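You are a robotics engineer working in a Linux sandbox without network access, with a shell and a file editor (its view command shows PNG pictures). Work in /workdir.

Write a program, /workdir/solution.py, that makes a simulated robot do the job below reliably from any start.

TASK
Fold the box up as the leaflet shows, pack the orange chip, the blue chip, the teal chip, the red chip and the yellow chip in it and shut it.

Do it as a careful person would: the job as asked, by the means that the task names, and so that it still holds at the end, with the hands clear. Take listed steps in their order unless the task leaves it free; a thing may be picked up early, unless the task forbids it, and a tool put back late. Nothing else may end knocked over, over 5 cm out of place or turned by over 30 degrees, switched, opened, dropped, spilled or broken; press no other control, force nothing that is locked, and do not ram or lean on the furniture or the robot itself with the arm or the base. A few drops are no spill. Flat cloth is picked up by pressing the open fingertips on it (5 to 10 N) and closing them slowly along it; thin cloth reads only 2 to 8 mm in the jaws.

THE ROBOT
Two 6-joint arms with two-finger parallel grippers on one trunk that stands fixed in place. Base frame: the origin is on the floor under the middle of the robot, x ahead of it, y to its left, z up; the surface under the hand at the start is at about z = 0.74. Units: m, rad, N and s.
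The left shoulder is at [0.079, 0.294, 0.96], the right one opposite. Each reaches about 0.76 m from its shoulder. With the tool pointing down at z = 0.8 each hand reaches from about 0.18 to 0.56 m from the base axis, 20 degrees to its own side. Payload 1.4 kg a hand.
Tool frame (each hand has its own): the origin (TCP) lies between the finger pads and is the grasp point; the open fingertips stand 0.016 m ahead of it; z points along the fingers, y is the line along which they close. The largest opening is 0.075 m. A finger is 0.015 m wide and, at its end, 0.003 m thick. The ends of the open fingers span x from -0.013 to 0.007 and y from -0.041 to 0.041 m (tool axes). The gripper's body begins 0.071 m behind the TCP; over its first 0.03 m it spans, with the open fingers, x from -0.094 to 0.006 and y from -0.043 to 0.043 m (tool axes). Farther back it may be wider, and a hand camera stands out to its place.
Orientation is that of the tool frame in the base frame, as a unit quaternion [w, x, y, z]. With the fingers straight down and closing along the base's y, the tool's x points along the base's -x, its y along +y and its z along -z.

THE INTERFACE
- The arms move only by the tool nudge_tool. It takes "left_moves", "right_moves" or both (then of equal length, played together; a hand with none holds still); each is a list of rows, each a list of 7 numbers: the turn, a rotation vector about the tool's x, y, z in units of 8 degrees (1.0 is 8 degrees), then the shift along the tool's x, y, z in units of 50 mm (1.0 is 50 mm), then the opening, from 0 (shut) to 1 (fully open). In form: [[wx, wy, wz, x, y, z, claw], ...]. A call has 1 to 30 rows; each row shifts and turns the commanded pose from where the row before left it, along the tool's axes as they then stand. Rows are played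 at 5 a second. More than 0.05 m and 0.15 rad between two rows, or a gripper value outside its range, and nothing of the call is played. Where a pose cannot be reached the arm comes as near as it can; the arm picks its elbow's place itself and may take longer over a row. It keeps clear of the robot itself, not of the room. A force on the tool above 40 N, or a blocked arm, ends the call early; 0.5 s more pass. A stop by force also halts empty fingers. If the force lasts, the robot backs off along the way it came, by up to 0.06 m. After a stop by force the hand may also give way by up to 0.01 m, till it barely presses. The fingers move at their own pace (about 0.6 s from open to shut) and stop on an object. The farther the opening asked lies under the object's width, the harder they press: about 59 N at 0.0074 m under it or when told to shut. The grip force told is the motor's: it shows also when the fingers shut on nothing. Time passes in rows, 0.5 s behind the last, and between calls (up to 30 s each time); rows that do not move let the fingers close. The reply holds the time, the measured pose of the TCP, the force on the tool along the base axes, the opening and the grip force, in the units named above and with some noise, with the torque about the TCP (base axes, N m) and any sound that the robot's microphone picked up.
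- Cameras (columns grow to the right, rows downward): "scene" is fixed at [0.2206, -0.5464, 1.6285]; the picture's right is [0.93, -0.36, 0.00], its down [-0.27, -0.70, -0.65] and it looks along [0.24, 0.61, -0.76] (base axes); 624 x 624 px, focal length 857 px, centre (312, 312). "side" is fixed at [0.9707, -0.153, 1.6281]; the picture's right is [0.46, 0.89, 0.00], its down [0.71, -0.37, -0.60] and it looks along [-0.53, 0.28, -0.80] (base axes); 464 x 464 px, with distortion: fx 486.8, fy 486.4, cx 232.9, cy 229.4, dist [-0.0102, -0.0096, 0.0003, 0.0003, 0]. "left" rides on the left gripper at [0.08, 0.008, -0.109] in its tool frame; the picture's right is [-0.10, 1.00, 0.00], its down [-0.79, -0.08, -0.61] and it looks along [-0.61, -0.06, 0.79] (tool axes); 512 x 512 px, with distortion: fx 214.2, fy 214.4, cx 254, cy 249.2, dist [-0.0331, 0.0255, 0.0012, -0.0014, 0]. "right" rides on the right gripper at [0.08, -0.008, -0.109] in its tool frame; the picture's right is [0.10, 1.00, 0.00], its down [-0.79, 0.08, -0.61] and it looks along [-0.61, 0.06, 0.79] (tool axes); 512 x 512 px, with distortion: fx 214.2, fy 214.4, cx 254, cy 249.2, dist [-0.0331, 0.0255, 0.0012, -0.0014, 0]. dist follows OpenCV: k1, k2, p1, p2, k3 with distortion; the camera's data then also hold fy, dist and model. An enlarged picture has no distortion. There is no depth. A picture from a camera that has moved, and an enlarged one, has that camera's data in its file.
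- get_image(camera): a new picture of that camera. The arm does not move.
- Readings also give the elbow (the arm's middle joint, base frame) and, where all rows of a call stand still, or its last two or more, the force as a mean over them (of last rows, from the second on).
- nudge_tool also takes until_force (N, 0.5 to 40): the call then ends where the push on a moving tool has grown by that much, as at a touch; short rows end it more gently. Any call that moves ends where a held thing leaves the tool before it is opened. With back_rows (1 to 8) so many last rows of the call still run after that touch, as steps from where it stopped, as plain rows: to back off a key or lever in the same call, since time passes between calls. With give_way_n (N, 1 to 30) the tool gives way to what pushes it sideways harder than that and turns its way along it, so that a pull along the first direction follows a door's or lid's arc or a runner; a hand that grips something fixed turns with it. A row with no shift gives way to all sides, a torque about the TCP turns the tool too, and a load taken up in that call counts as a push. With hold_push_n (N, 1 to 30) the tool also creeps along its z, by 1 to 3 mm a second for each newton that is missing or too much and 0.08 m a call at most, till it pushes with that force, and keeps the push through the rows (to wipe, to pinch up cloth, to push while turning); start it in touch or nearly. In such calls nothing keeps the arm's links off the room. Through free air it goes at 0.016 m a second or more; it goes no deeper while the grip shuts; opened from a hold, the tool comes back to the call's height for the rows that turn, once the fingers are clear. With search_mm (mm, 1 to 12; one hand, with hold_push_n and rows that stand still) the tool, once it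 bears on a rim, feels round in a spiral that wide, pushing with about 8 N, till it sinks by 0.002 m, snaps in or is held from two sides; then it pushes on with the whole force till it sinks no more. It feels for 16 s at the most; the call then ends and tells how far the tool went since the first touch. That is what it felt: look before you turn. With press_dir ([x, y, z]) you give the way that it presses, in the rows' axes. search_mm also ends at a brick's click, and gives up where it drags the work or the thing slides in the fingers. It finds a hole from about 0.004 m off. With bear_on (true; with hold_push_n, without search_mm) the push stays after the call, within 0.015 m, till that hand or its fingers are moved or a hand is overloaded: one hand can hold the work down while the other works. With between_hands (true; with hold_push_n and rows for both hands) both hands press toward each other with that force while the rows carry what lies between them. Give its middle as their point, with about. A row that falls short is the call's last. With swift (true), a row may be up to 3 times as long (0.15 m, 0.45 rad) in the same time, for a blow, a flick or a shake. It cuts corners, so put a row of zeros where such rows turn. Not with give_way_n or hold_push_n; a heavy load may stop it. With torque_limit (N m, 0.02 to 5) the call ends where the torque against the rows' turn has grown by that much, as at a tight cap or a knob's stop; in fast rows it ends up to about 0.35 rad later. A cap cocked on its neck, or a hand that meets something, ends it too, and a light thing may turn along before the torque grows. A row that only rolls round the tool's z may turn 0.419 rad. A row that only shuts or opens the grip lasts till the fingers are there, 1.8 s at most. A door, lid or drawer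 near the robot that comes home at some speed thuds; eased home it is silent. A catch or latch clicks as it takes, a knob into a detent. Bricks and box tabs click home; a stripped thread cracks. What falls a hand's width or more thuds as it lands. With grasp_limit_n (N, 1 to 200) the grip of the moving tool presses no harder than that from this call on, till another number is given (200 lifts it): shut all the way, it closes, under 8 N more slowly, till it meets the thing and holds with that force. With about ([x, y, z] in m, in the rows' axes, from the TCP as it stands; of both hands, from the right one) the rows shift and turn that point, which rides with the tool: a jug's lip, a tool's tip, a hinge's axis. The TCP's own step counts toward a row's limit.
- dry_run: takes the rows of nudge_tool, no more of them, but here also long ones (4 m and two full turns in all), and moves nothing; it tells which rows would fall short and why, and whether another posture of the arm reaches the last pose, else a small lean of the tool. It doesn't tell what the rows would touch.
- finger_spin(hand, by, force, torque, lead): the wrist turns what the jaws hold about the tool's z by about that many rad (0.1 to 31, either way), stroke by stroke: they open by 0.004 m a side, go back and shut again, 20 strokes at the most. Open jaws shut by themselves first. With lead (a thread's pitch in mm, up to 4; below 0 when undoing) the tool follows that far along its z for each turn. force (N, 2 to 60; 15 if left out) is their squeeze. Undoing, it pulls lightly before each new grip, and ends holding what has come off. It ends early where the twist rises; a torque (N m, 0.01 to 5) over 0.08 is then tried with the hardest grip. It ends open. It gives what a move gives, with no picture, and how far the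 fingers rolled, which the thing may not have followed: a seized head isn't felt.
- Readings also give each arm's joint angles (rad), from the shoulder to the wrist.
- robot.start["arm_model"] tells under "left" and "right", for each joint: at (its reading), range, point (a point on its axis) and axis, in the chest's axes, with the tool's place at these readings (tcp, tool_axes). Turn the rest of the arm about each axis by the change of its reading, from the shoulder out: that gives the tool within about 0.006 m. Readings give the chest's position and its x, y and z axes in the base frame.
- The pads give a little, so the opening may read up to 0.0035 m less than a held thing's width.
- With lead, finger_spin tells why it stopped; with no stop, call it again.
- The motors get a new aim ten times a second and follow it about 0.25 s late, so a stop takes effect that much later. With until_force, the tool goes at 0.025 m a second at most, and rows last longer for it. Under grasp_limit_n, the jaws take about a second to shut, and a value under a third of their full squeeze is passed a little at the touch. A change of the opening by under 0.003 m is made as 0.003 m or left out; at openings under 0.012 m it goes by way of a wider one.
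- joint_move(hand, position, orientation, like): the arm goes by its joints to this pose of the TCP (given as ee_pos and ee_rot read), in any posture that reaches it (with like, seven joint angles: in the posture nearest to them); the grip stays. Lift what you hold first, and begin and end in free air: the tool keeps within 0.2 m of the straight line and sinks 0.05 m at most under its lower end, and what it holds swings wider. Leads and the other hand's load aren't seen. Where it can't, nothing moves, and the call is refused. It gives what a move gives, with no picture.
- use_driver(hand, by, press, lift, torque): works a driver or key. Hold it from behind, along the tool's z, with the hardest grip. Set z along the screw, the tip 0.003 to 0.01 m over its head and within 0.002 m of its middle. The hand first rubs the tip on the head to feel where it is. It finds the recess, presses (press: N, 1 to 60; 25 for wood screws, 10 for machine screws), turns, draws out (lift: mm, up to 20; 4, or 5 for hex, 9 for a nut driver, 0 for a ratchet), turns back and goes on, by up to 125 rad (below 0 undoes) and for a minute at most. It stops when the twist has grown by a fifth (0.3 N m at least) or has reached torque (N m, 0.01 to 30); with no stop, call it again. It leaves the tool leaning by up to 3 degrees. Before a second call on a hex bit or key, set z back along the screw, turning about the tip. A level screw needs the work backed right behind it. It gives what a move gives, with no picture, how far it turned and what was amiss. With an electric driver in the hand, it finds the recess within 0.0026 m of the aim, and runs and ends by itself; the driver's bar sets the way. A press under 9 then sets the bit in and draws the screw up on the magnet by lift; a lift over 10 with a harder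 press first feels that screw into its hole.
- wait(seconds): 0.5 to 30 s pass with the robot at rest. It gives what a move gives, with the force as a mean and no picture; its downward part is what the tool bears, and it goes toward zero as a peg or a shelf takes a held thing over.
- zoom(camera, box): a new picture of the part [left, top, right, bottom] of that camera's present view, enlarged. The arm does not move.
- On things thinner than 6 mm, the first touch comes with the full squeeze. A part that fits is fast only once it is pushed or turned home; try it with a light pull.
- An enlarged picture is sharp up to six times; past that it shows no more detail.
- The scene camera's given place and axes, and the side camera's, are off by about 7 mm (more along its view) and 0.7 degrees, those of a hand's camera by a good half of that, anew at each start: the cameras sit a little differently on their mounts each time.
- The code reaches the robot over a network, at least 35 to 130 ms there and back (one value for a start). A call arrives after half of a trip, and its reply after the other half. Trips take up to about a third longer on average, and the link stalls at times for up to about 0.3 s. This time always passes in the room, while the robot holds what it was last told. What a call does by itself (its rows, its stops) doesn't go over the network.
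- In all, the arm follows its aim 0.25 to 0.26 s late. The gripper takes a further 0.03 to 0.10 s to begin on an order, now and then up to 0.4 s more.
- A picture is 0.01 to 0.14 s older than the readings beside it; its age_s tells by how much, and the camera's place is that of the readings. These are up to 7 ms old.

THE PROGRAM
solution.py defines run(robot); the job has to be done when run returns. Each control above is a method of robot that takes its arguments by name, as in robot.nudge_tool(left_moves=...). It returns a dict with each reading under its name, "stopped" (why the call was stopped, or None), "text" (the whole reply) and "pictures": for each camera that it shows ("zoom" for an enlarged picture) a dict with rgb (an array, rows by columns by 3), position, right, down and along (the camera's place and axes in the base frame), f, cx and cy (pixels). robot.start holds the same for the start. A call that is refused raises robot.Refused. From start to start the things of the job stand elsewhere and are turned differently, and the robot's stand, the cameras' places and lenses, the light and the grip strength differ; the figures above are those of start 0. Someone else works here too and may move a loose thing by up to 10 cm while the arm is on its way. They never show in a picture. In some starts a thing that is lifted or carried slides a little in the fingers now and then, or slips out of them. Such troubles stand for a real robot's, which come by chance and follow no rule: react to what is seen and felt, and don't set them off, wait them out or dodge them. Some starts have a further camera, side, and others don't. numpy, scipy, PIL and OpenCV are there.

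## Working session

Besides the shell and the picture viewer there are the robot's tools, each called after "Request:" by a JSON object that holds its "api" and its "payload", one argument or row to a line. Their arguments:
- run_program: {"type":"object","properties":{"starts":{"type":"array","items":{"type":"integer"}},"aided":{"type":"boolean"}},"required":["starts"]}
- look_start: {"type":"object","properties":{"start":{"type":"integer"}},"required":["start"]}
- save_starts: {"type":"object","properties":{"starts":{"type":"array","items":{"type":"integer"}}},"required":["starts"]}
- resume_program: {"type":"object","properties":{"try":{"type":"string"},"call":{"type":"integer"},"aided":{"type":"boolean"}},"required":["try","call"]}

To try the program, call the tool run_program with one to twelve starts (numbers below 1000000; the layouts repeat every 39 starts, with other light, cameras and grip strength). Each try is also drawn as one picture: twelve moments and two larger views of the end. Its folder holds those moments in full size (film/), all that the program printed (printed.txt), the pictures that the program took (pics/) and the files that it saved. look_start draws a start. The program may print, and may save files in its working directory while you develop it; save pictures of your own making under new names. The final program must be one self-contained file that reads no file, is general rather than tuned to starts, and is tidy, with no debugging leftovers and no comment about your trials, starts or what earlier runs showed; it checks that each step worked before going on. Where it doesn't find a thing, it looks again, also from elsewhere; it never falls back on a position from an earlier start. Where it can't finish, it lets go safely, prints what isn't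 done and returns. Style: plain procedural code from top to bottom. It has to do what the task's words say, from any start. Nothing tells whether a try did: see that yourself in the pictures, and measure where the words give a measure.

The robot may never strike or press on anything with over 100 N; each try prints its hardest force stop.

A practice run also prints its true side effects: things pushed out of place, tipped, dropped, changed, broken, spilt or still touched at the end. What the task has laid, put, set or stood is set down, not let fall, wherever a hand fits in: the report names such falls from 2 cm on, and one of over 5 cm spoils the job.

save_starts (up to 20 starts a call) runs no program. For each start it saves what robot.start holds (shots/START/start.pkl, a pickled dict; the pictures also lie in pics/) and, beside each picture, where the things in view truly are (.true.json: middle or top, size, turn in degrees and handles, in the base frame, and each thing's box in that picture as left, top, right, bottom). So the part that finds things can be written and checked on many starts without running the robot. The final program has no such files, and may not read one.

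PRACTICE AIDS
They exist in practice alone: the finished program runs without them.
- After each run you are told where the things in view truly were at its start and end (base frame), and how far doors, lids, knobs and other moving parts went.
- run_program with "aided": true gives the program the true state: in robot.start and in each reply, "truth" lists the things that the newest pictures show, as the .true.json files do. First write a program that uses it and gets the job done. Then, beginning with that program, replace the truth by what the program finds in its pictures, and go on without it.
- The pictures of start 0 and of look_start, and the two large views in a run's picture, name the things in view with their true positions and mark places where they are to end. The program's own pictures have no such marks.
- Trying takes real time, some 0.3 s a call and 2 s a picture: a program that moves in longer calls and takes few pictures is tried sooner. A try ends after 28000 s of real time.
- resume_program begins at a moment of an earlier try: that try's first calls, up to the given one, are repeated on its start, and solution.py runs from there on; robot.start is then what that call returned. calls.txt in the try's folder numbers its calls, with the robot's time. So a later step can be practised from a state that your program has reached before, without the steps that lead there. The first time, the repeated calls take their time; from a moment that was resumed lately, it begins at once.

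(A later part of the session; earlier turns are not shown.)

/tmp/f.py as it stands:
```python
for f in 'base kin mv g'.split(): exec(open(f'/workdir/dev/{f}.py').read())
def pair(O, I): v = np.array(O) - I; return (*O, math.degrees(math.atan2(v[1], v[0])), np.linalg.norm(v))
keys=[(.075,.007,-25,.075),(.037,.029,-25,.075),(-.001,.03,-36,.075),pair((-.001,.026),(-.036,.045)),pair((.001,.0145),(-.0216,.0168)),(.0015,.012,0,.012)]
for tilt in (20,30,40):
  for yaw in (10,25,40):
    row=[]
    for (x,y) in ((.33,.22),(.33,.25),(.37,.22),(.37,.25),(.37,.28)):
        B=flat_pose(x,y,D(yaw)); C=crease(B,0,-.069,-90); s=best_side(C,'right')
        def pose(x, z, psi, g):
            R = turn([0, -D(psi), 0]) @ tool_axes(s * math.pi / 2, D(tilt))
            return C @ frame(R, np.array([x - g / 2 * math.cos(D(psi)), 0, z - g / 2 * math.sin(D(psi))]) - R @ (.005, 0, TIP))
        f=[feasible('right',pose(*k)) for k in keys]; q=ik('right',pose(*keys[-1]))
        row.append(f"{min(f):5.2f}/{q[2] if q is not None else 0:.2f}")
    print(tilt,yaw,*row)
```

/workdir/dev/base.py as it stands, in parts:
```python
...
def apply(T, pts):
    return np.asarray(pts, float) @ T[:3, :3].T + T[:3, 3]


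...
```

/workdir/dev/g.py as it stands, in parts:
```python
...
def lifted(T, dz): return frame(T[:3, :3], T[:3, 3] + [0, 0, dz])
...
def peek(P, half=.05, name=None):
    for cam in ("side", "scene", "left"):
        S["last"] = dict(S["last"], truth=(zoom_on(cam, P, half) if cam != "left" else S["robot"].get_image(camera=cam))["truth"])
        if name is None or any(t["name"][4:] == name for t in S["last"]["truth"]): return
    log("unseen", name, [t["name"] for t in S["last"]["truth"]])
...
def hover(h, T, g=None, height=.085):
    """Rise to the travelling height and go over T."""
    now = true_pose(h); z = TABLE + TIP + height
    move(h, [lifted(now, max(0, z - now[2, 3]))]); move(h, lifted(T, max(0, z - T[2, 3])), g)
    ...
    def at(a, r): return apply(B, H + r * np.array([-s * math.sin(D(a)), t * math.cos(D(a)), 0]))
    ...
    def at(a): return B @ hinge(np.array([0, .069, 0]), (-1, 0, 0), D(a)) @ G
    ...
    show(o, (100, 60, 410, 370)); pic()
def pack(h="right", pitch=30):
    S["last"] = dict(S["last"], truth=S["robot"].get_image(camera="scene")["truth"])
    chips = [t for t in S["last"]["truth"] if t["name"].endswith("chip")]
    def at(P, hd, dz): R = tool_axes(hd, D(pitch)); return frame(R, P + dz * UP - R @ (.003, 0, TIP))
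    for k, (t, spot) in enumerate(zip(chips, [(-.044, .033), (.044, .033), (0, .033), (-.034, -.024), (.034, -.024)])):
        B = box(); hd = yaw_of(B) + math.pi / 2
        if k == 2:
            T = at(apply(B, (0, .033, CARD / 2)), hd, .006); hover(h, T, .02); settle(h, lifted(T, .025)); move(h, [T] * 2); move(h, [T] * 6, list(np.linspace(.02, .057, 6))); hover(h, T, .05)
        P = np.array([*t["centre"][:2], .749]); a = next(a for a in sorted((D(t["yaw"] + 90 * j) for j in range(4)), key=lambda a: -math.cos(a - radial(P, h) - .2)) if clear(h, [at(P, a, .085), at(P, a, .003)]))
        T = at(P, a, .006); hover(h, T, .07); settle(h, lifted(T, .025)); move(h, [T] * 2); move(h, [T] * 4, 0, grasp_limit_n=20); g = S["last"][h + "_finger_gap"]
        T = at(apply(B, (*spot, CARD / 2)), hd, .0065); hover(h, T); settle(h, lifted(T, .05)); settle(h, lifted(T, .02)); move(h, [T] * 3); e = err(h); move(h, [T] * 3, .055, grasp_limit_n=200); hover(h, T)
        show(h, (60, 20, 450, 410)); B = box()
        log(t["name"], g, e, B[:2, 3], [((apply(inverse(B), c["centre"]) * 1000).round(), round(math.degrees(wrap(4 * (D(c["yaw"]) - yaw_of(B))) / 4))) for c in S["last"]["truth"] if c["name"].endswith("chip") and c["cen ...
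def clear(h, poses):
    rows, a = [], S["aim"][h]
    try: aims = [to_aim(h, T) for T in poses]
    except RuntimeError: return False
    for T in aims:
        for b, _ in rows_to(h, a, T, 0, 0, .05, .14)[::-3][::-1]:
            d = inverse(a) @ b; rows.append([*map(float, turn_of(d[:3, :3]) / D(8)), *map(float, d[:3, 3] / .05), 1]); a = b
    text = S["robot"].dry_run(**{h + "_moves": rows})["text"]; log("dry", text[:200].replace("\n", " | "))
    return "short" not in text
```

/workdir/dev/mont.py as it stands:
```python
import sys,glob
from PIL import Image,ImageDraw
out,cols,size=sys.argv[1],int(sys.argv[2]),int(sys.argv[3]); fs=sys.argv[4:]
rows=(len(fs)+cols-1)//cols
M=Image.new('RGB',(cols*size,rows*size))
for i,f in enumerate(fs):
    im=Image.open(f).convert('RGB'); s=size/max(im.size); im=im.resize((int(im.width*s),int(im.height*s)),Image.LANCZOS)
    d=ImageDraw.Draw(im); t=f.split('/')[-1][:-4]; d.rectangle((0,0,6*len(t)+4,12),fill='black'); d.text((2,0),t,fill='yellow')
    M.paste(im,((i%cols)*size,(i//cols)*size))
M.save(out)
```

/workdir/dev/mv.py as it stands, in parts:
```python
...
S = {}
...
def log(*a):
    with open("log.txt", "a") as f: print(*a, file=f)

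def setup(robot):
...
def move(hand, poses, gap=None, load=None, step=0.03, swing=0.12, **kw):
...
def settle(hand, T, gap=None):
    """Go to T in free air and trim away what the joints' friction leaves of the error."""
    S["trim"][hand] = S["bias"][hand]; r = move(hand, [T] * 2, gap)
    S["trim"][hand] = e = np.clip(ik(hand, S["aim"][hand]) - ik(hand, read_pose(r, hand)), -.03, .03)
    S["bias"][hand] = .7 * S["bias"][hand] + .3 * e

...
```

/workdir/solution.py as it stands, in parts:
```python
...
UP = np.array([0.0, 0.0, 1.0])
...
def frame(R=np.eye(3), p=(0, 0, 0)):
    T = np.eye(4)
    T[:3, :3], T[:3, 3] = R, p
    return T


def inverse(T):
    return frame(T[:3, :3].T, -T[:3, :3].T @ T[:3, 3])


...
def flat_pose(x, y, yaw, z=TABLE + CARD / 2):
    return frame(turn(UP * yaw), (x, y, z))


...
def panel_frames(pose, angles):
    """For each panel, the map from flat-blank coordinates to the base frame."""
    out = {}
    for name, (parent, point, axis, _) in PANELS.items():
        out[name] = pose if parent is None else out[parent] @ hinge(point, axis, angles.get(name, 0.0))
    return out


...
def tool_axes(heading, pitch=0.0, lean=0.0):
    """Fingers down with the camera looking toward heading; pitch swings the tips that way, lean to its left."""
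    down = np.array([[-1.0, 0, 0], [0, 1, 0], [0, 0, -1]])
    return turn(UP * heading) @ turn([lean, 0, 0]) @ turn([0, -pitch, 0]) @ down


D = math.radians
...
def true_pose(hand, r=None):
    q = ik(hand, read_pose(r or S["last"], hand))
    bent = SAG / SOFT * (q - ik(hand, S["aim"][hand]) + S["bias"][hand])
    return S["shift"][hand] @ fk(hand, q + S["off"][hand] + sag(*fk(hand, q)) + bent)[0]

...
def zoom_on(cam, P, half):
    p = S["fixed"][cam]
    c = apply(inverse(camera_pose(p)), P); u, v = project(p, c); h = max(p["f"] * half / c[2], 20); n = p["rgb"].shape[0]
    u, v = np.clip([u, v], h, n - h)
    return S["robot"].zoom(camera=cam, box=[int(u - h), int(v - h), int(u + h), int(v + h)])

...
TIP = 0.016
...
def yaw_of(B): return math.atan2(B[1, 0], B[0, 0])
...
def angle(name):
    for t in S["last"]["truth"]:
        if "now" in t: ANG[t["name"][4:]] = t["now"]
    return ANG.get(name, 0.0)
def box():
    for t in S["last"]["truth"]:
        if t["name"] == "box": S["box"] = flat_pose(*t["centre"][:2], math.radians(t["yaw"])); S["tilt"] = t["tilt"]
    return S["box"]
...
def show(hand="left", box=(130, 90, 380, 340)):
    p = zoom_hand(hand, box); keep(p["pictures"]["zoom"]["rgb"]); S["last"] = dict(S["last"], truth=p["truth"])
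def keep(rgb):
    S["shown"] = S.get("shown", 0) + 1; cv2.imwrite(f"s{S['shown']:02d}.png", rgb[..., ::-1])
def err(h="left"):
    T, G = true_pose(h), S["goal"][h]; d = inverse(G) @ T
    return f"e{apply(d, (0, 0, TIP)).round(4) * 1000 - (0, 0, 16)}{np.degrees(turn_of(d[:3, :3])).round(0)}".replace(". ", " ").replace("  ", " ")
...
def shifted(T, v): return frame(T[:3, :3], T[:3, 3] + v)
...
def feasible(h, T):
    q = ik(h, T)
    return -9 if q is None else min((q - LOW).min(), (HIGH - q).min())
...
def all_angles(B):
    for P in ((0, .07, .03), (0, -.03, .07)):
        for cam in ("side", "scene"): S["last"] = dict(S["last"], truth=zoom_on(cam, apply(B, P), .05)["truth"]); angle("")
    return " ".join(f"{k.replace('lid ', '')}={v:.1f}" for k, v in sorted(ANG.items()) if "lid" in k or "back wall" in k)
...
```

```bash
cd /workdir/dev; cat e7.py e5.py e6.py b.sh v.sh; cat see.py; cat e1.py mv0.py mkcal.py
```

```text
def run(robot):
    setup(robot); h = "right"
    def at(P, hd, dz): R = tool_axes(hd, D(30)); return frame(R, P + dz * UP - R @ (.003, 0, TIP))
    for name, G in (("orange", 200), ("teal", 20), ("orange", 20), ("yellow", 200), ("red", 20), ("teal", 200)):
        t = [t for t in robot.get_image(camera="scene")["truth"] + robot.get_image(camera="side")["truth"] if t["name"] == name + " chip"][0]
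        P = np.array([*t["centre"][:2], .749]); a = D(t["yaw"] + 180)
        T = at(P, a, .006); hover(h, T, .07); settle(h, lifted(T, .025)); move(h, [T] * 2); move(h, [T] * 4, 0, grasp_limit_n=G)
        for dz in (.01, .02, .03, .04, .05, .06, .06, .06, .0):
            move(h, lifted(T, dz)); log(name, dz, S["last"]["right_finger_gap"], S["last"]["right_grip_force"], [c["centre"] for c in S["last"]["truth"] if c["name"] == name + " chip"])
        move(h, [T] * 3, .07, grasp_limit_n=200)
def run(robot):
    setup(robot); box()
    place_box(.345, .25); curl("right side", (.0965, 0, 0), .045, 79, 150)
    carry(.375, .40, -45); curl("left side", (-.0965, 0, 180), .045, 79, 150)
    ear(1, 1); ear(-1, 1)
    carry(.40, .28, 22); ear(1, -1); ear(-1, -1)
    square_up(1); square_up(-1)
    curl("wall top", (0, -.1142, -90), .0483, 62, 135)
    carry(.345, .235, 22)
    peek(box()[:3, 3], .15); log(ANG)
def run(robot):
    setup(robot); B = box(); h = "right"; C = crease(B, 0, -.069, -90); s = best_side(C, h)
    def pose(x, z, psi, g, *_):
        R = turn([0, -D(psi), 0]) @ tool_axes(s * math.pi / 2, D(30))
        return C @ frame(R, np.array([x - g / 2 * math.cos(D(psi)), 0, z - g / 2 * math.sin(D(psi))]) - R @ (.005, 0, TIP))
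    def rep(tag):
        T = inverse(C) @ true_pose(h); g = S["last"][h + "_finger_gap"]
        log(tag, "O", (apply(T, (.005, -s * g / 2, TIP))[::2] * 1000).round(), "I", (apply(T, (.005, s * g / 2, TIP))[::2] * 1000).round(), "F", (C[:3, :3].T @ spring(h))[::2].round(), *[angle(n) for n in ("front wall", "wall top", "inner wall", "left front ear", "right front ear", "left side")], S["last"][h + "_grip_force"])
    move("left", lifted(true_pose("left"), -.012))
    g = .022
    move(h, [pose(.004, .009, 3, g)] * 3, g); rep("low")
    for psi in (3, -2, -7, -12, 2, -4, -10):
        move(h, [pose(.003, .009, psi, S["last"][h + "_finger_gap"])] * 3, 0, grasp_limit_n=40); rep(psi); log(S["last"]["left_finger_gap"], S["last"]["right_finger_gap"], [l for l in S["last"]["text"].split("\n") if "click" in l])
    show("left", (40, 40, 470, 470))
    move(h, [pose(.003, .009, 0, .012)] * 3, .03, grasp_limit_n=200); rep("open"); show("left", (40, 40, 470, 470))
#!/bin/bash
cd /workdir/dev; for f in "$@"; do cat $f.py; echo; echo; done > ../solution.py; python3 -m py_compile ../solution.py
#!/bin/bash
d=$(ls -d /workdir/runs/* | tail -1); echo $d; head -${3:-45} $d/log.txt 2>/dev/null | cut -c1-700; tail -3 $d/printed.txt | cut -c1-300
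rm -f /tmp/m.png; f=$(ls $d/s[0-9]*.png 2>/dev/null); [ -n "$f" ] && python3 /workdir/dev/mont.py /tmp/m.png ${1:-4} ${2:-400} $f
def outline_samples(spacing=0.004):
    """Points along the cut edges and creases of every panel: (panel, x, y, outward x, outward y, is a crease)."""
    names, out = list(PANELS), []
    for k, (name, (parent, point, axis, poly)) in enumerate(PANELS.items()):
        lines = [(point, axis)] if parent else []
        kids = [(p, a, q) for par, p, a, q in PANELS.values() if par == name]
        for ring in [poly] + (SLOTS if name == "base" else []):
            for a, b in zip(ring, np.roll(ring, -1, 0)):
                length = np.linalg.norm(b - a)
                along = (b - a) / length
                n = int(length / spacing + 0.3)
                for t in (np.arange(n) + 0.5) / max(n, 1):
                    p = a + (b - a) * t
                    fold = -1
                    for j, other in enumerate(names):
                        par, pt, ax, q = PANELS[other]
                        if par and (other == name or par == name) and abs(along @ ax[:2]) > 0.99:
                            d = p - pt[:2]
                            if abs(d[0] * ax[1] - d[1] * ax[0]) < 0.0005 and abs(cv2.pointPolygonTest(np.float32(q * 1000), tuple(p * 1000), True)) < 0.6:
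                                fold = j
                    out.append((k, *p, along[1], -along[0], fold))
    return np.array(out)


SAMPLES = outline_samples()
NAMES = list(PANELS)
CHAIN = np.zeros((len(NAMES), len(NAMES)), bool)
for _k, _name in enumerate(NAMES):
    if PANELS[_name][0]:
        CHAIN[_k] = CHAIN[NAMES.index(PANELS[_name][0])]
        CHAIN[_k, _k] = True


def colour_planes(pic):
    """Log brightness and two log colour ratios of a picture."""
    if "planes" not in pic:
        g = np.log(cv2.GaussianBlur(pic["rgb"].astype(np.float32), (0, 0), 0.7) + 8)
        pic["planes"] = np.dstack([g.mean(2), g[..., 2] - g[..., 0], g[..., 1] - g[..., 0]])
    return pic["planes"]


def inside(poly, pts):
    x, y = pts[:, :1], pts[:, 1:2]
    (x0, y0), (x1, y1) = poly.T, np.roll(poly, -1, 0).T
    cross = ((y0 > y) != (y1 > y)) & (x < (x1 - x0) * (y - y0) / (y1 - y0 + 1e-12) + x0)
    return cross.sum(1) % 2 == 1


def sample_grid(img, uv):
    return cv2.remap(img, uv[..., 0].astype(np.float32), uv[..., 1].astype(np.float32), cv2.INTER_LINEAR, borderMode=cv2.BORDER_REPLICATE)


def fit_flat(pic, cam, box, ranges=(28, 20, 14, 9, 6, 4, 3, 2), prior=(0.1, 0.02)):
    """Camera pose that lays the flat blank's outline on the picture."""
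    s = SAMPLES[SAMPLES[:, 5] < 0]
    pts = apply(box, np.c_[s[:, 1:3], np.full(len(s), CARD / 2)])
    out = np.c_[s[:, 3:5], np.zeros(len(s))] @ box[:3, :3].T
    probe = s[:, 1:3] + 0.008 * s[:, 3:5]
    free = ~np.any([inside(p[3], probe) for p in PANELS.values()], 0)
    planes, size, cam0 = colour_planes(pic), pic["rgb"].shape[0], cam
    for reach in ranges:
        c = apply(inverse(cam), pts)
        uv = project(pic, c)
        side = np.cross(UP, out) @ cam[:3, :3]
        t = project(pic, c + 0.001 * side) - uv
        n = np.c_[t[:, 1], -t[:, 0]] / (np.linalg.norm(t, axis=1, keepdims=True) + 1e-9)
        n *= np.sign(np.sum(n * (project(pic, c + 0.001 * out @ cam[:3, :3]) - uv), 1))[:, None]
        ok = (c[:, 2] > 0.03) & (uv.min(1) > 4) & (uv.max(1) < size - 5) & (free | (reach <= 3))
        if ok.sum() < 20:
            return cam, 0, 0
        c, uv, n = c[ok], uv[ok], n[ok]
        w = 3 if reach > 6 else 1
        steps = np.arange(-reach - w, reach + w + 0.1, 0.5)
        prof = sample_grid(planes, uv[:, None] + steps[None, :, None] * n[:, None])
        k = 2 * w
        cum = np.cumsum(prof, 1)
        inner = (cum[:, k:-k] - prof[:, k:-k] - np.concatenate([np.zeros_like(cum[:, :1]), cum[:, :-2 * k - 1]], 1)) / k
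        outer = (cum[:, 2 * k:] - cum[:, k:-k]) / k
        d = inner - outer
        level = np.percentile(planes[::4, ::4, 0], 70)
        score = np.clip(d[..., 1], 0, .35) + (0.5 * np.clip(d[..., 0], 0, .6) if reach <= 6 else 0)
        score = score + 0.02 * (d[..., 1] + d[..., 0])
        score *= inner[..., 0] > level - 0.6
        if reach > 6:
            score *= outer[..., 0] > level - 0.8
        score *= np.exp(-0.5 * (steps[k:-k] / (1.5 * reach)) ** 2)
        best = score.argmax(1)
        off, top = steps[k:-k][best], score.max(1)
        good = top > 0.08
        J = np.stack([np.sum(n * (project(pic, c + 1e-5 * v) - uv), 1) / 1e-5 for v in np.eye(3)], 1)
        J = np.c_[np.cross(J, c), -J]
        x = np.zeros(6)
        e0 = inverse(cam0) @ cam
        e0 = np.r_[turn_of(e0[:3, :3]), e0[:3, 3]]
        P = np.diag(1 / np.repeat(prior, 3) ** 2)
        for scale in (1, 0.6, 0.4, 0.3, 0.25):
            sig = max(scale * reach, 0.6)
            wt = good / (1 + ((off - J @ x) / sig) ** 2) ** 2 / (2 * sig) ** 2
            x = np.linalg.solve(J.T @ (J * wt[:, None]) + P, J.T @ (wt * off) - P @ e0)
        cam = cam @ frame(turn(x[:3]), x[3:])
    hit = good & (abs(off - J @ x) < 1.0)
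    return cam, hit.sum(), ok.sum()
def run(robot):
    setup(robot); B = true_box(robot.start); rng = np.random.default_rng(1); D = math.radians
    move("right", frame(tool_axes(0), (0.3, -0.3, 0.95)))
    for hand in ("left", "right"):
        sh = np.array([0.06, 0.3 if hand == "left" else -0.3])
        for i in range(22):
            for k in range(50):
                p = apply(B, [rng.uniform(-.1, .1), rng.uniform(-.13, .2), rng.uniform(.04, .14)])
                az = math.atan2(*(p[:2] - sh)[::-1])
                T = frame(tool_axes(az + D(rng.uniform(-90, 90)), D(rng.uniform(-30, 35)), D(rng.uniform(-30, 30))), p)
                d = inverse(S["aim"][hand]) @ T
                if np.linalg.norm(p[:2] - sh) > .52: continue
                r = robot.dry_run(**{hand + "_moves": [[*map(float, turn_of(d[:3, :3]) / D(8)), *map(float, d[:3, 3] / .05), 1]]})
                if "short" not in r["text"]: break
            move(hand, [T, T, T], 1); tell(i, hand); snap(hand)
        move(hand, frame(tool_axes(0), (0.3, sh[1], 0.95)))
    dump()
import pickle
S = {}
def setup(robot):
    S.update(robot=robot, last=robot.start, aim={h: read_pose(robot.start, h) for h in ("left", "right")},
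             claw={h: (robot.start[h+"_finger_gap"]/0.075 if robot.start[h+"_grip_force"]<5 else 0) for h in ("left", "right")}, log=[])
    for h in S["claw"]: S["claw"][h]=float(np.clip(S["claw"][h],0,1))

def rows_to(a, b, c0, c1, step, swing):
    w = turn_of(a[:3, :3].T @ b[:3, :3])
    n = max(1, math.ceil(np.linalg.norm(b[:3, 3] - a[:3, 3]) / step), math.ceil(np.linalg.norm(w) / swing))
    return [(frame(a[:3, :3] @ turn(w * k / n), a[:3, 3] + (b[:3, 3] - a[:3, 3]) * k / n), c0 + (c1 - c0) * k / n) for k in range(1, n + 1)]

def move(hand, poses, claw=None, step=0.03, swing=0.12, **kw):
    if isinstance(poses, np.ndarray): poses = [poses]
    claws = claw if isinstance(claw, (list, tuple, np.ndarray)) else [S["claw"][hand] if claw is None else claw] * len(poses)
    path, a, c = [], S["aim"][hand], claws[0]
    for b, c1 in zip(poses, claws):
        path += rows_to(a, b, c, c1, step, swing); a, c = b, c1
    for i in range(0, len(path), 30):
        rows, a = [], S["aim"][hand]
        for b, c in path[i:i + 30]:
            d = inverse(a) @ b
            rows.append([*map(float, turn_of(d[:3, :3]) / math.radians(8)), *map(float, d[:3, 3] / 0.05), float(np.clip(c,0,1))]); a = b
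        r = S["last"] = S["robot"].nudge_tool(**{hand + "_moves": rows}, **kw)
        S["aim"][hand], S["claw"][hand] = a, float(np.clip(c,0,1))
        if r["stopped"]:
            S["aim"][hand] = read_pose(r, hand); break
    return r

def snap(cam, tag=""):
    r = S["robot"].get_image(camera=cam)
    S["log"].append(dict(tag=tag, cam=cam, pic=r["pictures"][cam], state={k: v for k, v in S["last"].items() if k != "pictures"}, truth=r.get("truth")))
    return r["pictures"][cam]

def zoom_on(cam, P, half):
    p = S.setdefault("fixed", {}).get(cam) or S["robot"].start["pictures"].get(cam) or S["robot"].get_image(camera=cam)["pictures"][cam]
    S["fixed"][cam] = p
    c = apply(inverse(camera_pose(p)), P); u, v = project(p, c); h = max(p["f"] * half / c[2], 20); n = p["rgb"].shape[0]
    u, v = np.clip([u, v], h, n - h)
    return S["robot"].zoom(camera=cam, box=[int(u - h), int(v - h), int(u + h), int(v + h)])

def dump():
    pickle.dump(dict(log=S["log"], start=S["robot"].start), open("log.pkl", "wb"))

def true_box(r):
    b = [t for t in r["truth"] if t["name"] == "box"][0]
    return flat_pose(*b["centre"][:2], math.radians(b["yaw"]))

def tell(tag, hand="left"):
    r = S["last"]; T = read_pose(r, hand)
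    parts = {t["name"][4:].replace("left ","L").replace("right ","R"): t["now"] for t in r.get("truth", []) if "now" in t and abs(t["now"]) > .5}
    b = [(t["centre"], t["yaw"], t["tilt"]) for t in r.get("truth", []) if t["name"] == "box"]
    print(tag, "t", r["time"], "err", np.round((T[:3, 3] - S["aim"][hand][:3, 3]) * 1000, 1), "z", r[hand+"_ee_pos"][2], "F", r.get(hand + "_mean force", r[hand + "_contact_force"]), "gap", r[hand + "_finger_gap"], r[hand+"_grip_force"], r["stopped"] or "", parts, *b, r.get("sound", ""))
import sys
for f in 'base mv_old see dbg'.split(): exec(open(f'/workdir/dev/{f}.py').read())
from scipy.optimize import least_squares
run=sys.argv[1]; L=pickle.load(open(f'/workdir/runs/{run}/log.pkl','rb')); st=L['start']; B=true_box(st); S['model']=st['arm_model']
cal=dict(model=st['arm_model'],off={},shift={},mount={},fixed={c:st['pictures'][c] for c in('scene','side')})
for hand in ('left','right'):
    m=st['arm_model'][hand]; M0=inverse(read_pose(st,hand))@camera_pose(st['pictures'][hand]); R=[]
    for e in L['log']:
        if e['cam']!=hand: continue
        c0=camera_pose(e['pic']); c,h,n=fit_flat(e['pic'],c0,B)
        if h>150: q=ik(hand,c0@inverse(M0),e['state'][hand+'_joint angles'])[0]; R.append((q,sag(m,q),c))
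    def f(x):
        out=[]
        for q,g,c in R:
            q2=q.copy(); q2[IDX]+=x[:6]+g; T=CHEST@arm_pose(m,q2)[0]
            Tt=B@frame(turn(UP*x[14]),[x[12],x[13],0])@inverse(B)@c@inverse(frame(turn(x[6:9]),x[9:12])@M0)
            out.append(np.r_[np.degrees(turn_of(Tt[:3,:3]@T[:3,:3].T))*3,(Tt[:3,3]-T[:3,3])*1000])
        return np.r_[np.ravel(out),x[:6]/.05,x[6:9]/.01,x[9:12]/.004,x[12:14]/.01,x[14]/.005]
    s=least_squares(f,np.zeros(15),loss='cauchy'); o=s.fun[:len(R)*6].reshape(-1,6)
    print(hand,'mad deg',np.median(abs(o[:,:3]),0)/3,'mm',np.median(abs(o[:,3:]),0),'off',np.degrees(s.x[:6]),'mnt',np.degrees(s.x[6:9]),s.x[9:12]*1000,s.x[12:]*1000)
    cal['shift'][hand]=inverse(B@frame(turn(UP*s.x[14]),[s.x[12],s.x[13],0])@inverse(B))
    cal['off'][hand]=s.x[:6]; cal['mount'][hand]=frame(turn(s.x[6:9]),s.x[9:12])@M0
pickle.dump(cal,open(f'/workdir/dev/cal{run.split("start")[-1]}.pkl','wb'))
```

```bash
cd /workdir/dev; python3 - <<'E'
import re
s=open('g.py').read()
s=s.replace('move(h, [T] * 4, 0, grasp_limit_n=20); g = S["last"][h + "_finger_gap"]\n        T = at(apply(B, (*spot','move(h, [T] * 4, 0, grasp_limit_n=200); g = S["last"][h + "_finger_gap"]\n        T = at(apply(B, (*spot')
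s=s.replace('def pack(h="right", pitch=30)','def pack(h="right", pitch=36)')
s=s.replace('hd, .0065); hover(h, T); settle(h, lifted(T, .05))','hd, .0065); hover(h, T, None, .062); settle(h, lifted(T, .05))')
s=s.replace('move(h, [T] * 3, .055, grasp_limit_n=200); hover(h, T)','move(h, [T] * 3, .055, grasp_limit_n=200); hover(h, T, None, .062)')
s=s.replace('hover(h, T, .02); settle(h, lifted(T, .025))','hover(h, T, .02, .062); settle(h, lifted(T, .025))').replace('6))); hover(h, T, .05)','6))); hover(h, T, .05, .062)')
s=s.replace('hover(h, T, .07); settle(h, lifted(T, .025)); move(h, [T] * 2); move(h, [T] * 4','hover(h, T, .07, .062); settle(h, lifted(T, .025)); move(h, [T] * 2); move(h, [T] * 4')
s=s.replace('; log("dry", text[:200].replace("\\n", " | "))','')
open('g.py','w').write(s)
E
cat > e7.py <<'E'
def run(robot):
    setup(robot); peek(np.array([.36,.19,.76]), .1); pack()
E
./b.sh base kin mv g e7
```

```text
(no output)
```

Request:
{"api": "resume_program", "payload": {
  "try": "runs/074_start12",
  "call": 599,
  "aided": true
}}

```text
start 12: the program ran to its end; ended at 1240 s after 88 calls; force stops 0; side effects: none; picture: runs/076_start12/film.png
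truly, at the start (base frame, m): box middle [0.392, 0.09, 0.741], turned 3.0 degrees; orange chip middle [0.257, -0.189, 0.757], turned -89.0 degrees; box inside top [0.392, 0.092, 0.743], turned 3.0 degrees; blue chip middle [0.297, -0.281, 0.757], turned -94.0 degrees; teal chip middle [0.345, -0.193, 0.757], turned -92.0 degrees; red chip middle [0.385, -0.284, 0.757], turned -88.0 degrees; yellow chip middle [0.433, -0.196, 0.757], turned -95.0 degrees; chip board middle [0.343, -0.238, 0.744], turned -92.0 degrees; box left front ear middle [0.278, -0.011, 0.741], turned to -0.0 degrees (shut 90.0, open 0.0); box left side middle [0.273, 0.083, 0.741], turned to 0.0 degrees (shut 90.0, open 0.0); box front wall middle [0.397, -0.002, 0.741], turned to -0.0 degrees (shut 90.0, open 0.0); box wall top middle [0.398, -0.028, 0.741], turned to -0.0 degrees (shut 90.0, open 0.0); box inner wall middle [0.4, -0.053, 0.741], turned to 0.0 degrees (shut 90.0, open 0.0); box left back ear middle [0.268, 0.174, 0.741], turned to 0.0 degrees (shut 90.0, open 0.0); yellow cloth middle [0.461, -0.409, 0.757], its own corners [[0.449, -0.427, 0.754], [0.337, -0.405, 0.749], [0.501, -0.349, 0.741], [0.576, -0.455, 0.741]], 28% lying open; box back wall middle [0.386, 0.182, 0.741], turned to -0.0 degrees (shut 90.0, open 0.0)
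truly, at the end (base frame, m): box middle [0.365, 0.191, 0.741], turned -27.0 degrees; orange chip middle [0.327, 0.251, 0.751], turned -123.0 degrees; box inside top [0.366, 0.193, 0.743], turned -27.0 degrees; blue chip middle [0.432, 0.196, 0.751], turned -111.0 degrees; teal chip middle [0.377, 0.217, 0.751], turned -27.0 degrees; red chip middle [0.32, 0.182, 0.751], turned -27.0 degrees; yellow chip middle [0.38, 0.151, 0.751], turned -26.0 degrees; box wall top middle [0.335, 0.133, 0.787], turned to 86.8 degrees (shut 90.0, open 0.0); box inner wall middle [0.337, 0.136, 0.765], turned to 92.3 degrees (shut 90.0, open 0.0); box front wall middle [0.333, 0.13, 0.764], turned to 89.3 degrees (shut 90.0, open 0.0); box right side middle [0.451, 0.147, 0.764], turned to 89.0 degrees (shut 90.0, open 0.0); box right back ear middle [0.46, 0.219, 0.764], turned to 84.0 degrees (shut 90.0, open 0.0); box back wall middle [0.406, 0.269, 0.754], turned to 34.8 degrees (shut 90.0, open 0.0); box left side middle [0.279, 0.236, 0.764], turned to 89.0 degrees (shut 90.0, open 0.0); box left back ear middle [0.333, 0.283, 0.764], turned to 87.2 degrees (shut 90.0, open 0.0); box lid middle [0.438, 0.332, 0.803], turned to -0.3 degrees (shut 90.0, open 0.0)
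truly, parts that move: box left front ear turns from 90 (shut) to 0 (open) degrees: -0 at the start, -0 to 89.6 on the way, 89.6 at the end; box left side turns from 90 (shut) to 0 (open) degrees: 0 at the start, 0 to 89.1 on the way, 89 at the end; box front wall turns from 90 (shut) to 0 (open) degrees: -0 at the start, -0 to 89.3 on the way, 89.3 at the end; box wall top turns from 90 (shut) to 0 (open) degrees: -0 at the start, -0 to 86.8 on the way, 86.8 at the end; box inner wall turns from 90 (shut) to 0 (open) degrees: 0 at the start, 0 to 92.3 on the way, 92.3 at the end; box left back ear turns from 90 (shut) to 0 (open) degrees: 0 at the start, 0 to 87.2 on the way, 87.2 at the end; box back wall turns from 90 (shut) to 0 (open) degrees: -0 at the start, -0 to 34.9 on the way, 34.8 at the end; box left lid wing turns from 90 (shut) to 0 (open) degrees: 89.8 at the start, 89.8 to 89.8 on the way, 89.8 at the end
```

```bash
cd /workdir/dev; ./v.sh 3 400
```

```text
/workdir/runs/076_start12
orange chip 0.0489 e[-0.1 0.1 -0.4][ 0 -0 0.] [0.365 0.191] [(array([-43.,  32.,  10.]), 1)]
blue chip 0.0489 e[-1.4 -0.4 0.5][-0 0 0.] [0.365 0.191] [(array([-43.,  32.,  10.]), 1), (array([42., 32., 10.]), 1)]
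teal chip 0.0491 e[-1.7 -0.4 -0.6][-0 -0 0.] [0.365 0.191] [(array([-61.,  36.,  10.]), -6), (array([57., 35., 10.]), 6), (array([-1., 29., 10.]), 0)]
red chip 0.0491 e[-3.2 -0.2 -0.4][ 0 -0 0.] [0.365 0.191] [(array([-61.,  36.,  10.]), -6), (array([57., 35., 10.]), 6), (array([-1., 29., 10.]), 0), (array([-36., -29.,  10.]), 0)]
yellow chip 0.0489 e[-1  0.9 -1.6][-0 -0 0.] [0.365 0.191] [(array([-61.,  36.,  10.]), -6), (array([57., 35., 10.]), 6), (array([-1., 29., 10.]), 0), (array([-36., -28.,  10.]), 0), (array([ 32., -29.,  10.]), 1)]
```

View /tmp/m.png

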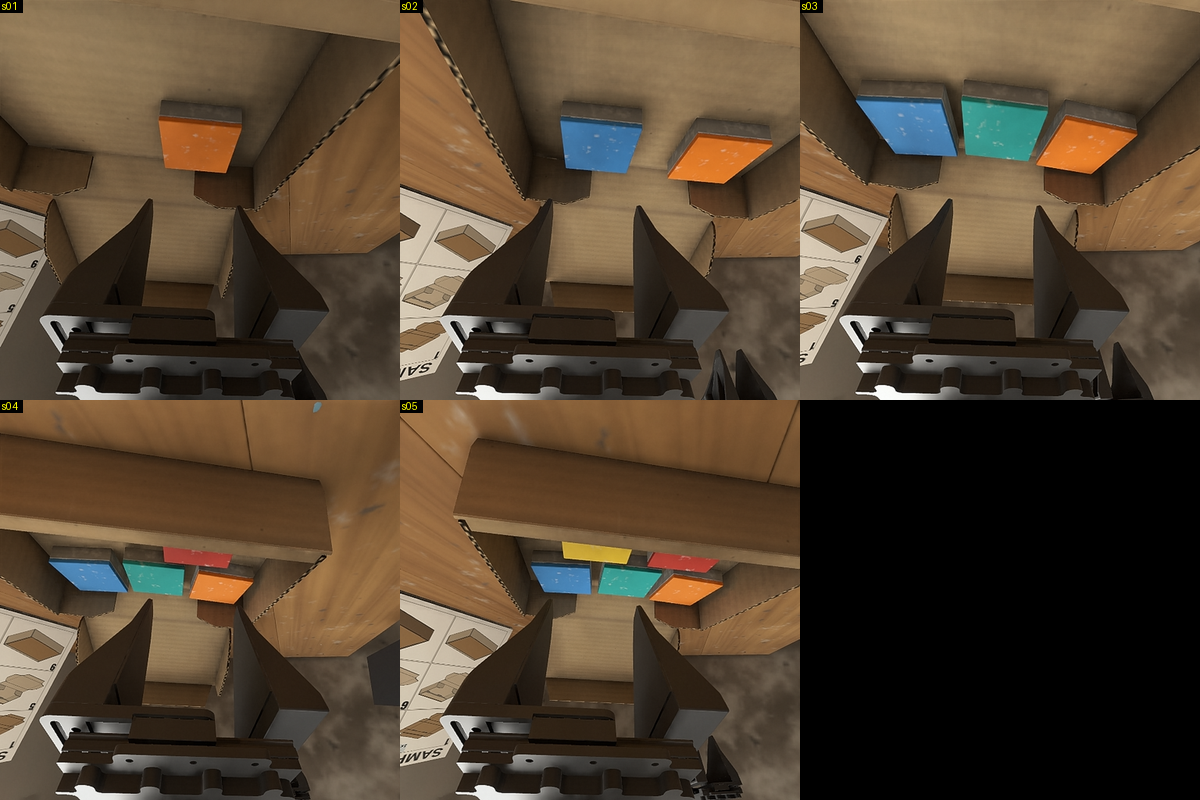

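```bash
cd /workdir; tail -2 runs/076_start12/calls.txt | cut -c1-200
```

```text
686 1239.3 s nudge_tool
687 1239.5 s zoom
```

```bash
cd /workdir/dev; cat /workdir/runs/068_start12/log.txt | cut -c1-220 | tail -12; cat > e7.py <<'E'
def shut(h="left"):
    peek(np.array([.36,.19,.76]), .1); B = box(); all_angles(B); a0 = angle("back wall"); o = "right"; yaw = yaw_of(B); g = .07
    def pic(): keep(zoom_on("side", apply(B, (0, 0, .04)), .14)["pictures"]["zoom"]["rgb"])
    def horn(y, z): R = tool_axes(math.pi / 2, D(40)); return B @ frame(R, np.array([0, y, z]) - R @ (-.003, 0, TIP))
    def tip(a, b, s=.1, lean=32):
        F = panel_frames(B, {"back": D(a), "lid": D(b)})["lid"]
        P = apply(F, (0, .114 + s, -.0015)) if a + b >= 90 else apply(F, (0, .2422, -.0015)) - (.128 - s) * UP
        R = tool_axes(yaw, D(15), -D(lean)); return frame(R, P - R @ (.004, -g / 2 - .002, TIP))
    def rep(tag): log(tag, all_angles(B), err(h), err(o), (apply(inverse(B), box()[:3, 3]) * 1000).round(), S["tilt"])
    hover(o, horn(-.09, .04), .06, .062); settle(o, horn(-.078, .036)); move(o, horn(-.072, .036))
    T = shifted(tip(a0, 0), B[:3, 1] * .015); now = true_pose(h)
    move(h, lifted(T, .04), g); settle(h, T)
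    for pts in ([(a, 0) for a in np.linspace(a0, 90, 8)], [(90, 2, .08), (90, 4, .06), (90, 4, .06)], [(90, b, .06) for b in (10, 18, 26, 34, 42)], [(90, b, .06, 35) for b in (50, 56, 62, 66, 66)]):
        move(h, [tip(*p) for p in pts]); rep(pts[-1])
    pic(); show(o, (100, 60, 410, 370))
    move(o, [horn(-.08, .04), horn(-.085, .052)]); settle(o, horn(-.082, .053)); rep("up")
    move(o, [horn(y, .053) for y in (-.075, -.065, -.056, -.056)], load=[None] + [(-4 * B[:3, 1], (0, 0, TIP))] * 3); rep("pushed"); show(o, (100, 60, 410, 370))
    for b, lean in ((72, 32), (78, 29)):
        move(h, [tip(90, x, .06, lean) for x in (b - 3, b, b)], load=(5 * UP, (0, -g / 2, TIP))); rep(b); show(o, (100, 60, 410, 370))
    move(o, [horn(-.07, .056), horn(-.1, .06)]); rep("away")
    move(h, [tip(90, x, .06, 25) for x in (82, 86, 90, 90)], load=(10 * UP, (0, -g / 2, TIP))); rep("down"); S["last"] = S["robot"].wait(seconds=20); show(o, (100, 60, 410, 370))
    T = tip(90, 90, .06, 25); move(h, [shifted(lifted(T, z), B[:3, 1] * z * .5) for z in (0, .005, .01, .02, .03, .05, .08, .12)]); rep("free"); S["last"] = S["robot"].wait(seconds=30); rep("later")
    show(o, (100, 60, 410, 370)); pic()
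def run(robot):
    setup(robot); shut()
E
./b.sh base kin mv g e7; python3 - <<'E'
exec(open('/workdir/solution.py').read())
B=flat_pose(.365,.191,D(-27)); yaw=D(-27); g=.07
def tip(a, b, s=.1, lean=32):
        F = panel_frames(B, {"back": D(a), "lid": D(b)})["lid"]
        P = apply(F, (0, .114 + s, -.0015)) if a + b >= 90 else apply(F, (0, .2422, -.0015)) - (.128 - s) * UP
        R = tool_axes(yaw, D(15), -D(lean)); return frame(R, P - R @ (.004, -g / 2 - .002, TIP))
for p in [(35,0),(60,0),(90,0),(90,4,.06),(90,66,.06,35),(90,90,.06,25)]:
    T=tip(*p); print(p, T[:3,3].round(3), round(feasible("left",T),2), round(feasible("left",lifted(shifted(T,B[:3,1]*.015),.04)),2))
E
```

```text
(np.float64(90.0), 0) right back ear=85 right lid wing=85 back wall=41 lid flap=99 lid=6 left lid wing=90 e[ 3.4 4.3 -0.6][-1 1 1.]
(90, 40) right back ear=85 right lid wing=85 back wall=41 lid flap=112 lid=35 left lid wing=90 e[ 6.1 4.4 -4 ][-1 1 0.]
(90, 50) right back ear=85 right lid wing=85 back wall=41 lid flap=128 lid=46 left lid wing=90 e[ 5.4 3.1 -3.5][-1 1 0.]
60 right back ear=85 right lid wing=87 back wall=90 lid flap=100 lid=53 left lid wing=90 e[ 5.4 -4.7 -3.3][ 2 1 -0.] [0.364 0.214]
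70 right back ear=85 right lid wing=87 back wall=90 lid flap=100 lid=64 left lid wing=90 e[ 4.6 -4 -2.8][2 1 0.] [0.365 0.214]
80 right back ear=85 right lid wing=87 back wall=90 lid flap=99 lid=76 left lid wing=90 e[ 4.1 -4.1 -2.3][2 1 0.] [0.365 0.214]
90 right back ear=85 right lid wing=87 back wall=90 lid flap=99 lid=87 left lid wing=90 e[ 3.1 -4.6 -2.8][2 1 0.] [0.365 0.215]
pressed right back ear=85 right lid wing=87 back wall=90 lid flap=99 lid=92 left lid wing=90 e[2 2.1 2.9][-0 0 0.]
free right back ear=85 right lid wing=86 back wall=90 lid flap=99 lid=55 left lid wing=90
later right back ear=85 right lid wing=86 back wall=90 lid flap=99 lid=55 left lid wing=90
(35, 0) [0.479 0.416 0.806] 0.01 -9
(60, 0) [0.454 0.367 0.857] 0.15 -0.06
(90, 0) [0.415 0.29  0.881] 0.37 0.19
(90, 4, 0.06) [0.413 0.286 0.841] 0.52 0.34
(90, 66, 0.06, 35) [0.39  0.24  0.805] 0.75 0.57
(90, 90, 0.06, 25) [0.387 0.235 0.787] 0.95 0.77
```

```bash
cd /workdir/dev; sed -i 's/R = tool_axes(yaw, D(15), -D(lean))/R = tool_axes(yaw, D(28), -D(lean))/' e7.py; ./b.sh base kin mv g e7; python3 - <<'E'
exec(open('/workdir/solution.py').read())
B=flat_pose(.365,.191,D(-27)); yaw=D(-27); g=.07
def tip(a, b, s=.1, lean=32):
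        F = panel_frames(B, {"back": D(a), "lid": D(b)})["lid"]
        P = apply(F, (0, .114 + s, -.0015)) if a + b >= 90 else apply(F, (0, .2422, -.0015)) - (.128 - s) * UP
        R = tool_axes(yaw, D(28), -D(lean)); return frame(R, P - R @ (.004, -g / 2 - .002, TIP))
for p in [(35,0),(60,0),(90,0),(90,4,.06),(90,66,.06,35),(90,90,.06,25)]:
    T=tip(*p); print(p, T[:3,3].round(3), round(feasible("left",T),2), round(feasible("left",lifted(shifted(T,B[:3,1]*.015),.04)),2))
E
```

```text
(35, 0) [0.476 0.417 0.806] 0.38 0.18
(60, 0) [0.451 0.368 0.857] 0.46 0.27
(90, 0) [0.412 0.291 0.88 ] 0.67 0.48
(90, 4, 0.06) [0.41  0.287 0.84 ] 0.79 0.64
(90, 66, 0.06, 35) [0.386 0.241 0.804] 0.76 0.75
(90, 90, 0.06, 25) [0.384 0.237 0.787] 0.82 0.91
```

Request:
{"api": "resume_program", "payload": {
  "try": "runs/076_start12",
  "call": 687,
  "aided": true
}}

```text
start 12: the program ran to its end; ended at 1329 s after 83 calls; force stops 0; side effects: none; picture: runs/077_start12/film.png
truly, at the start (base frame, m): box middle [0.392, 0.09, 0.741], turned 3.0 degrees; orange chip middle [0.257, -0.189, 0.757], turned -89.0 degrees; box inside top [0.392, 0.092, 0.743], turned 3.0 degrees; blue chip middle [0.297, -0.281, 0.757], turned -94.0 degrees; teal chip middle [0.345, -0.193, 0.757], turned -92.0 degrees; red chip middle [0.385, -0.284, 0.757], turned -88.0 degrees; yellow chip middle [0.433, -0.196, 0.757], turned -95.0 degrees; chip board middle [0.343, -0.238, 0.744], turned -92.0 degrees; box left front ear middle [0.278, -0.011, 0.741], turned to -0.0 degrees (shut 90.0, open 0.0); box left side middle [0.273, 0.083, 0.741], turned to 0.0 degrees (shut 90.0, open 0.0); box front wall middle [0.397, -0.002, 0.741], turned to -0.0 degrees (shut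 90.0, open 0.0); box wall top middle [0.398, -0.028, 0.741], turned to -0.0 degrees (shut 90.0, open 0.0); box inner wall middle [0.4, -0.053, 0.741], turned to 0.0 degrees (shut 90.0, open 0.0); box left back ear middle [0.268, 0.174, 0.741], turned to 0.0 degrees (shut 90.0, open 0.0); yellow cloth middle [0.461, -0.409, 0.757], its own corners [[0.449, -0.427, 0.754], [0.337, -0.405, 0.749], [0.501, -0.349, 0.741], [0.576, -0.455, 0.741]], 28% lying open; box back wall middle [0.386, 0.182, 0.741], turned to -0.0 degrees (shut 90.0, open 0.0)
truly, at the end (base frame, m): box middle [0.365, 0.185, 0.741], turned -27.0 degrees; orange chip middle [0.326, 0.244, 0.751], turned -122.0 degrees; box inside top [0.366, 0.187, 0.743], turned -27.0 degrees; blue chip middle [0.432, 0.191, 0.751], turned -111.0 degrees; teal chip middle [0.376, 0.212, 0.751], turned -27.0 degrees; yellow chip middle [0.38, 0.145, 0.751], turned -25.0 degrees; box wall top middle [0.335, 0.126, 0.787], turned to 86.8 degrees (shut 90.0, open 0.0); box front wall middle [0.334, 0.123, 0.764], turned to 89.3 degrees (shut 90.0, open 0.0); box inner wall middle [0.337, 0.129, 0.765], turned to 92.2 degrees (shut 90.0, open 0.0); box lid flap middle [0.339, 0.133, 0.769], turned to 86.8 degrees (shut 90.0, open 0.0); box left front ear middle [0.275, 0.157, 0.764], turned to 89.6 degrees (shut 90.0, open 0.0); box lid middle [0.368, 0.191, 0.787], turned to 92.7 degrees (shut 90.0, open 0.0); box back wall middle [0.396, 0.248, 0.764], turned to 87.1 degrees (shut 90.0, open 0.0); box left lid wing middle [0.284, 0.23, 0.77], turned to 89.3 degrees (shut 90.0, open 0.0); box left side middle [0.279, 0.228, 0.764], turned to 89.6 degrees (shut 90.0, open 0.0); box right lid wing middle [0.45,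 0.147, 0.77], turned to 87.6 degrees (shut 90.0, open 0.0)
truly, parts that move: box left front ear turns from 90 (shut) to 0 (open) degrees: -0 at the start, -0 to 89.6 on the way, 89.6 at the end; box left side turns from 90 (shut) to 0 (open) degrees: 0 at the start, 0 to 89.6 on the way, 89.6 at the end; box front wall turns from 90 (shut) to 0 (open) degrees: -0 at the start, -0 to 89.4 on the way, 89.3 at the end; box wall top turns from 90 (shut) to 0 (open) degrees: -0 at the start, -0 to 86.8 on the way, 86.8 at the end; box inner wall turns from 90 (shut) to 0 (open) degrees: 0 at the start, 0 to 92.3 on the way, 92.2 at the end; box left back ear turns from 90 (shut) to 0 (open) degrees: 0 at the start, 0 to 91.6 on the way, 91.6 at the end; box back wall turns from 90 (shut) to 0 (open) degrees: -0 at the start, -0 to 90.6 on the way, 87.1 at the end; box left lid wing turns from 90 (shut) to 0 (open) degrees: 89.8 at the start, 89.3 to 89.8 on the way, 89.3 at the end
```

```bash
cd /workdir/dev; ./v.sh 4 380
```

```text
/workdir/runs/077_start12
(np.float64(90.0), 0) back wall=86.3 left wing=89.8 lid=6.6 flap=72.2 right wing=85.2 e[4.1 2.6 2.7][1 1 1.] e[ 0.4 -0.4 -0.3][0 0 0.] [ 0. -0.  0.] 0
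(90, 4, 0.06) back wall=89.6 left wing=89.8 lid=6.5 flap=72.1 right wing=85.2 e[-0.3 0.7 0.2][ 0 -0 1.] e[ 0.4 -0.4 -0.1][0 0 0.] [ 0. -0.  0.] 0
(90, 42, 0.06) back wall=90.6 left wing=89.8 lid=42.9 flap=72.1 right wing=85.2 e[-0.3 3.6 1.7][ 0 -0 1.] e[ 0.4 -0.4 -0.1][0 0 0.] [1. 0. 0.] 0
(90, 66, 0.06, 35) back wall=90.6 left wing=89.8 lid=64.5 flap=75.3 right wing=85.2 e[-1.5 3 -1.3][-0 -0 1.] e[ 3.5 -0.3 -0.5][1 1 0.] [ 1. -0.  0.] 0
up back wall=90.6 left wing=89.8 lid=65.6 flap=72.8 right wing=85.2 e[-1  3  0.1][-0 -0 1.] e[ 0.2 -1.9 2.1][ 1 -1 0.] [ 1. -0.  0.] 0
pushed back wall=90.6 left wing=89.8 lid=63.0 flap=111.7 right wing=85.2 e[-2.9 1.2 -0.3][ 1 -1 1.] e[-4.1 -0.8 -2.5][ 0 -0 0.] [ 2. -2.  0.] 0
72 back wall=90.6 left wing=89.8 lid=66.6 flap=109.7 right wing=85.2 e[-3.7 -1.7 0 ][ 2 -1 1.] e[ 3.5 -0.3 -2.4][-0 1 0.] [ 3. -5.  0.] 0
78 back wall=86.0 left wing=89.3 lid=82.4 flap=104.3 right wing=85.2 e[-4  2.3 0.8][ 1 -1 2.] e[ 6.3 0 -2.9][-0 2 1.] [ 4. -5.  0.] 0
away back wall=86.2 left wing=89.3 lid=83.1 flap=91.6 right wing=85.2 e[-3.6 3  1.5][ 0 -1 2.] e[ 6  1.6 -0.7][0 2 0.] [ 4. -5.  0.] 0
down back wall=90.6 left wing=89.3 lid=92.4 flap=87.9 right wing=85.2 e[3.3 0.4 1.5][1 0 1.] e[ 4.3 1.3 -0.7][0 1 0.] [ 2. -4.  0.] 0
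free back wall=87.1 left wing=89.3 lid=92.7 flap=86.8 right wing=87.6 e[-3.7 5.7 6.4][-1 -1 1.] e[ 3.8 1.2 -1.5][0 1 0.] [ 3. -5.  0.] 0
later back wall=87.1 left wing=89.3 lid=92.7 flap=86.8 right wing=87.6 e[-1  2.2 3.7][-0 -0 0.] e[ 2.4 1 -1.6][0 1 0.] [ 3. -5.  0.] 0
```

View /tmp/m.png

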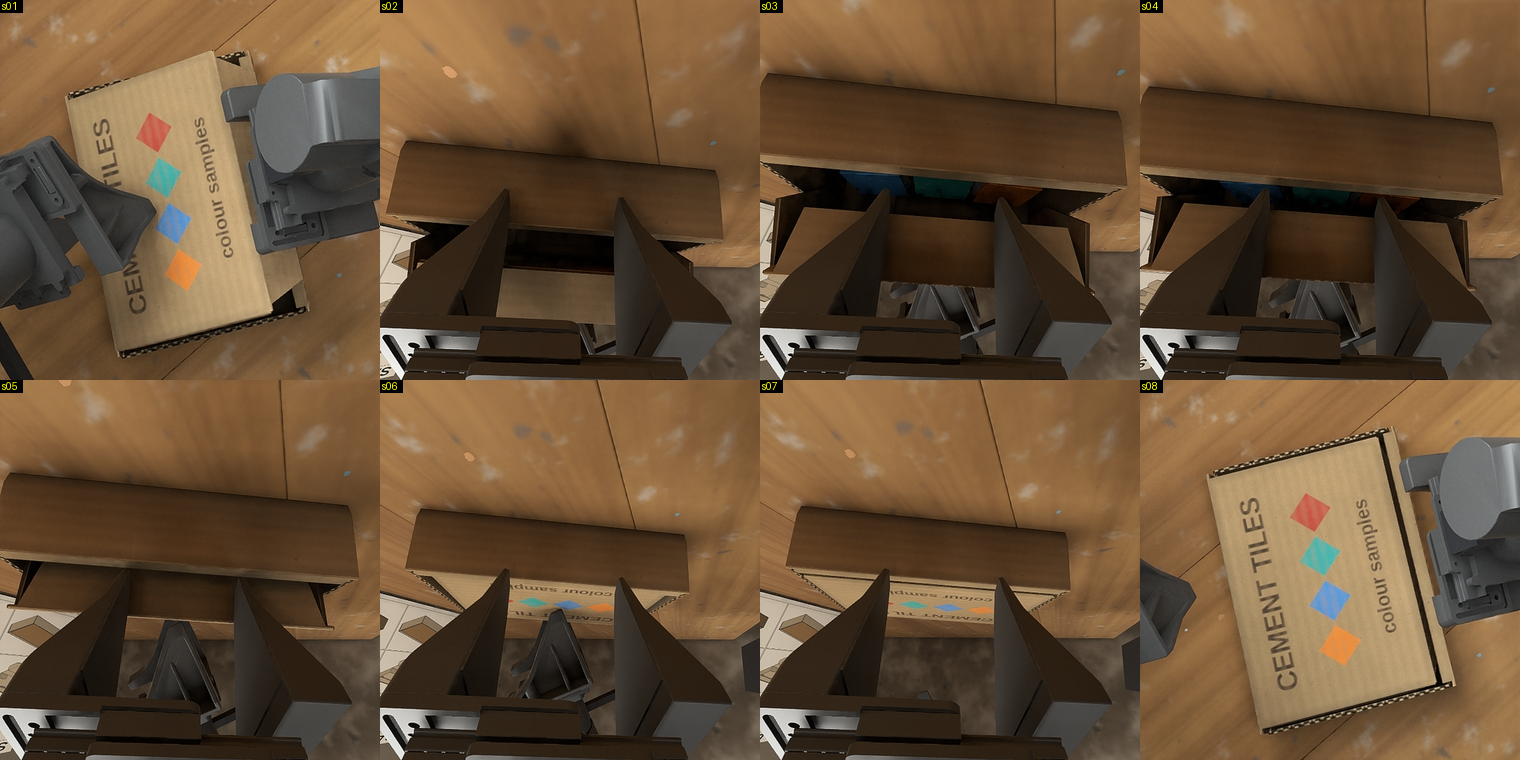

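```bash
cd /workdir; cp dev/e7.py dev/shut_ok.py; grep -c . runs/077_start12/calls.txt; awk '{print $4}' runs/077_start12/calls.txt | sort | uniq -c
```

```text
770
      7 dry_run
      3 get_image
     18 joint_move
    565 nudge_tool
     27 wait
    150 zoom
```

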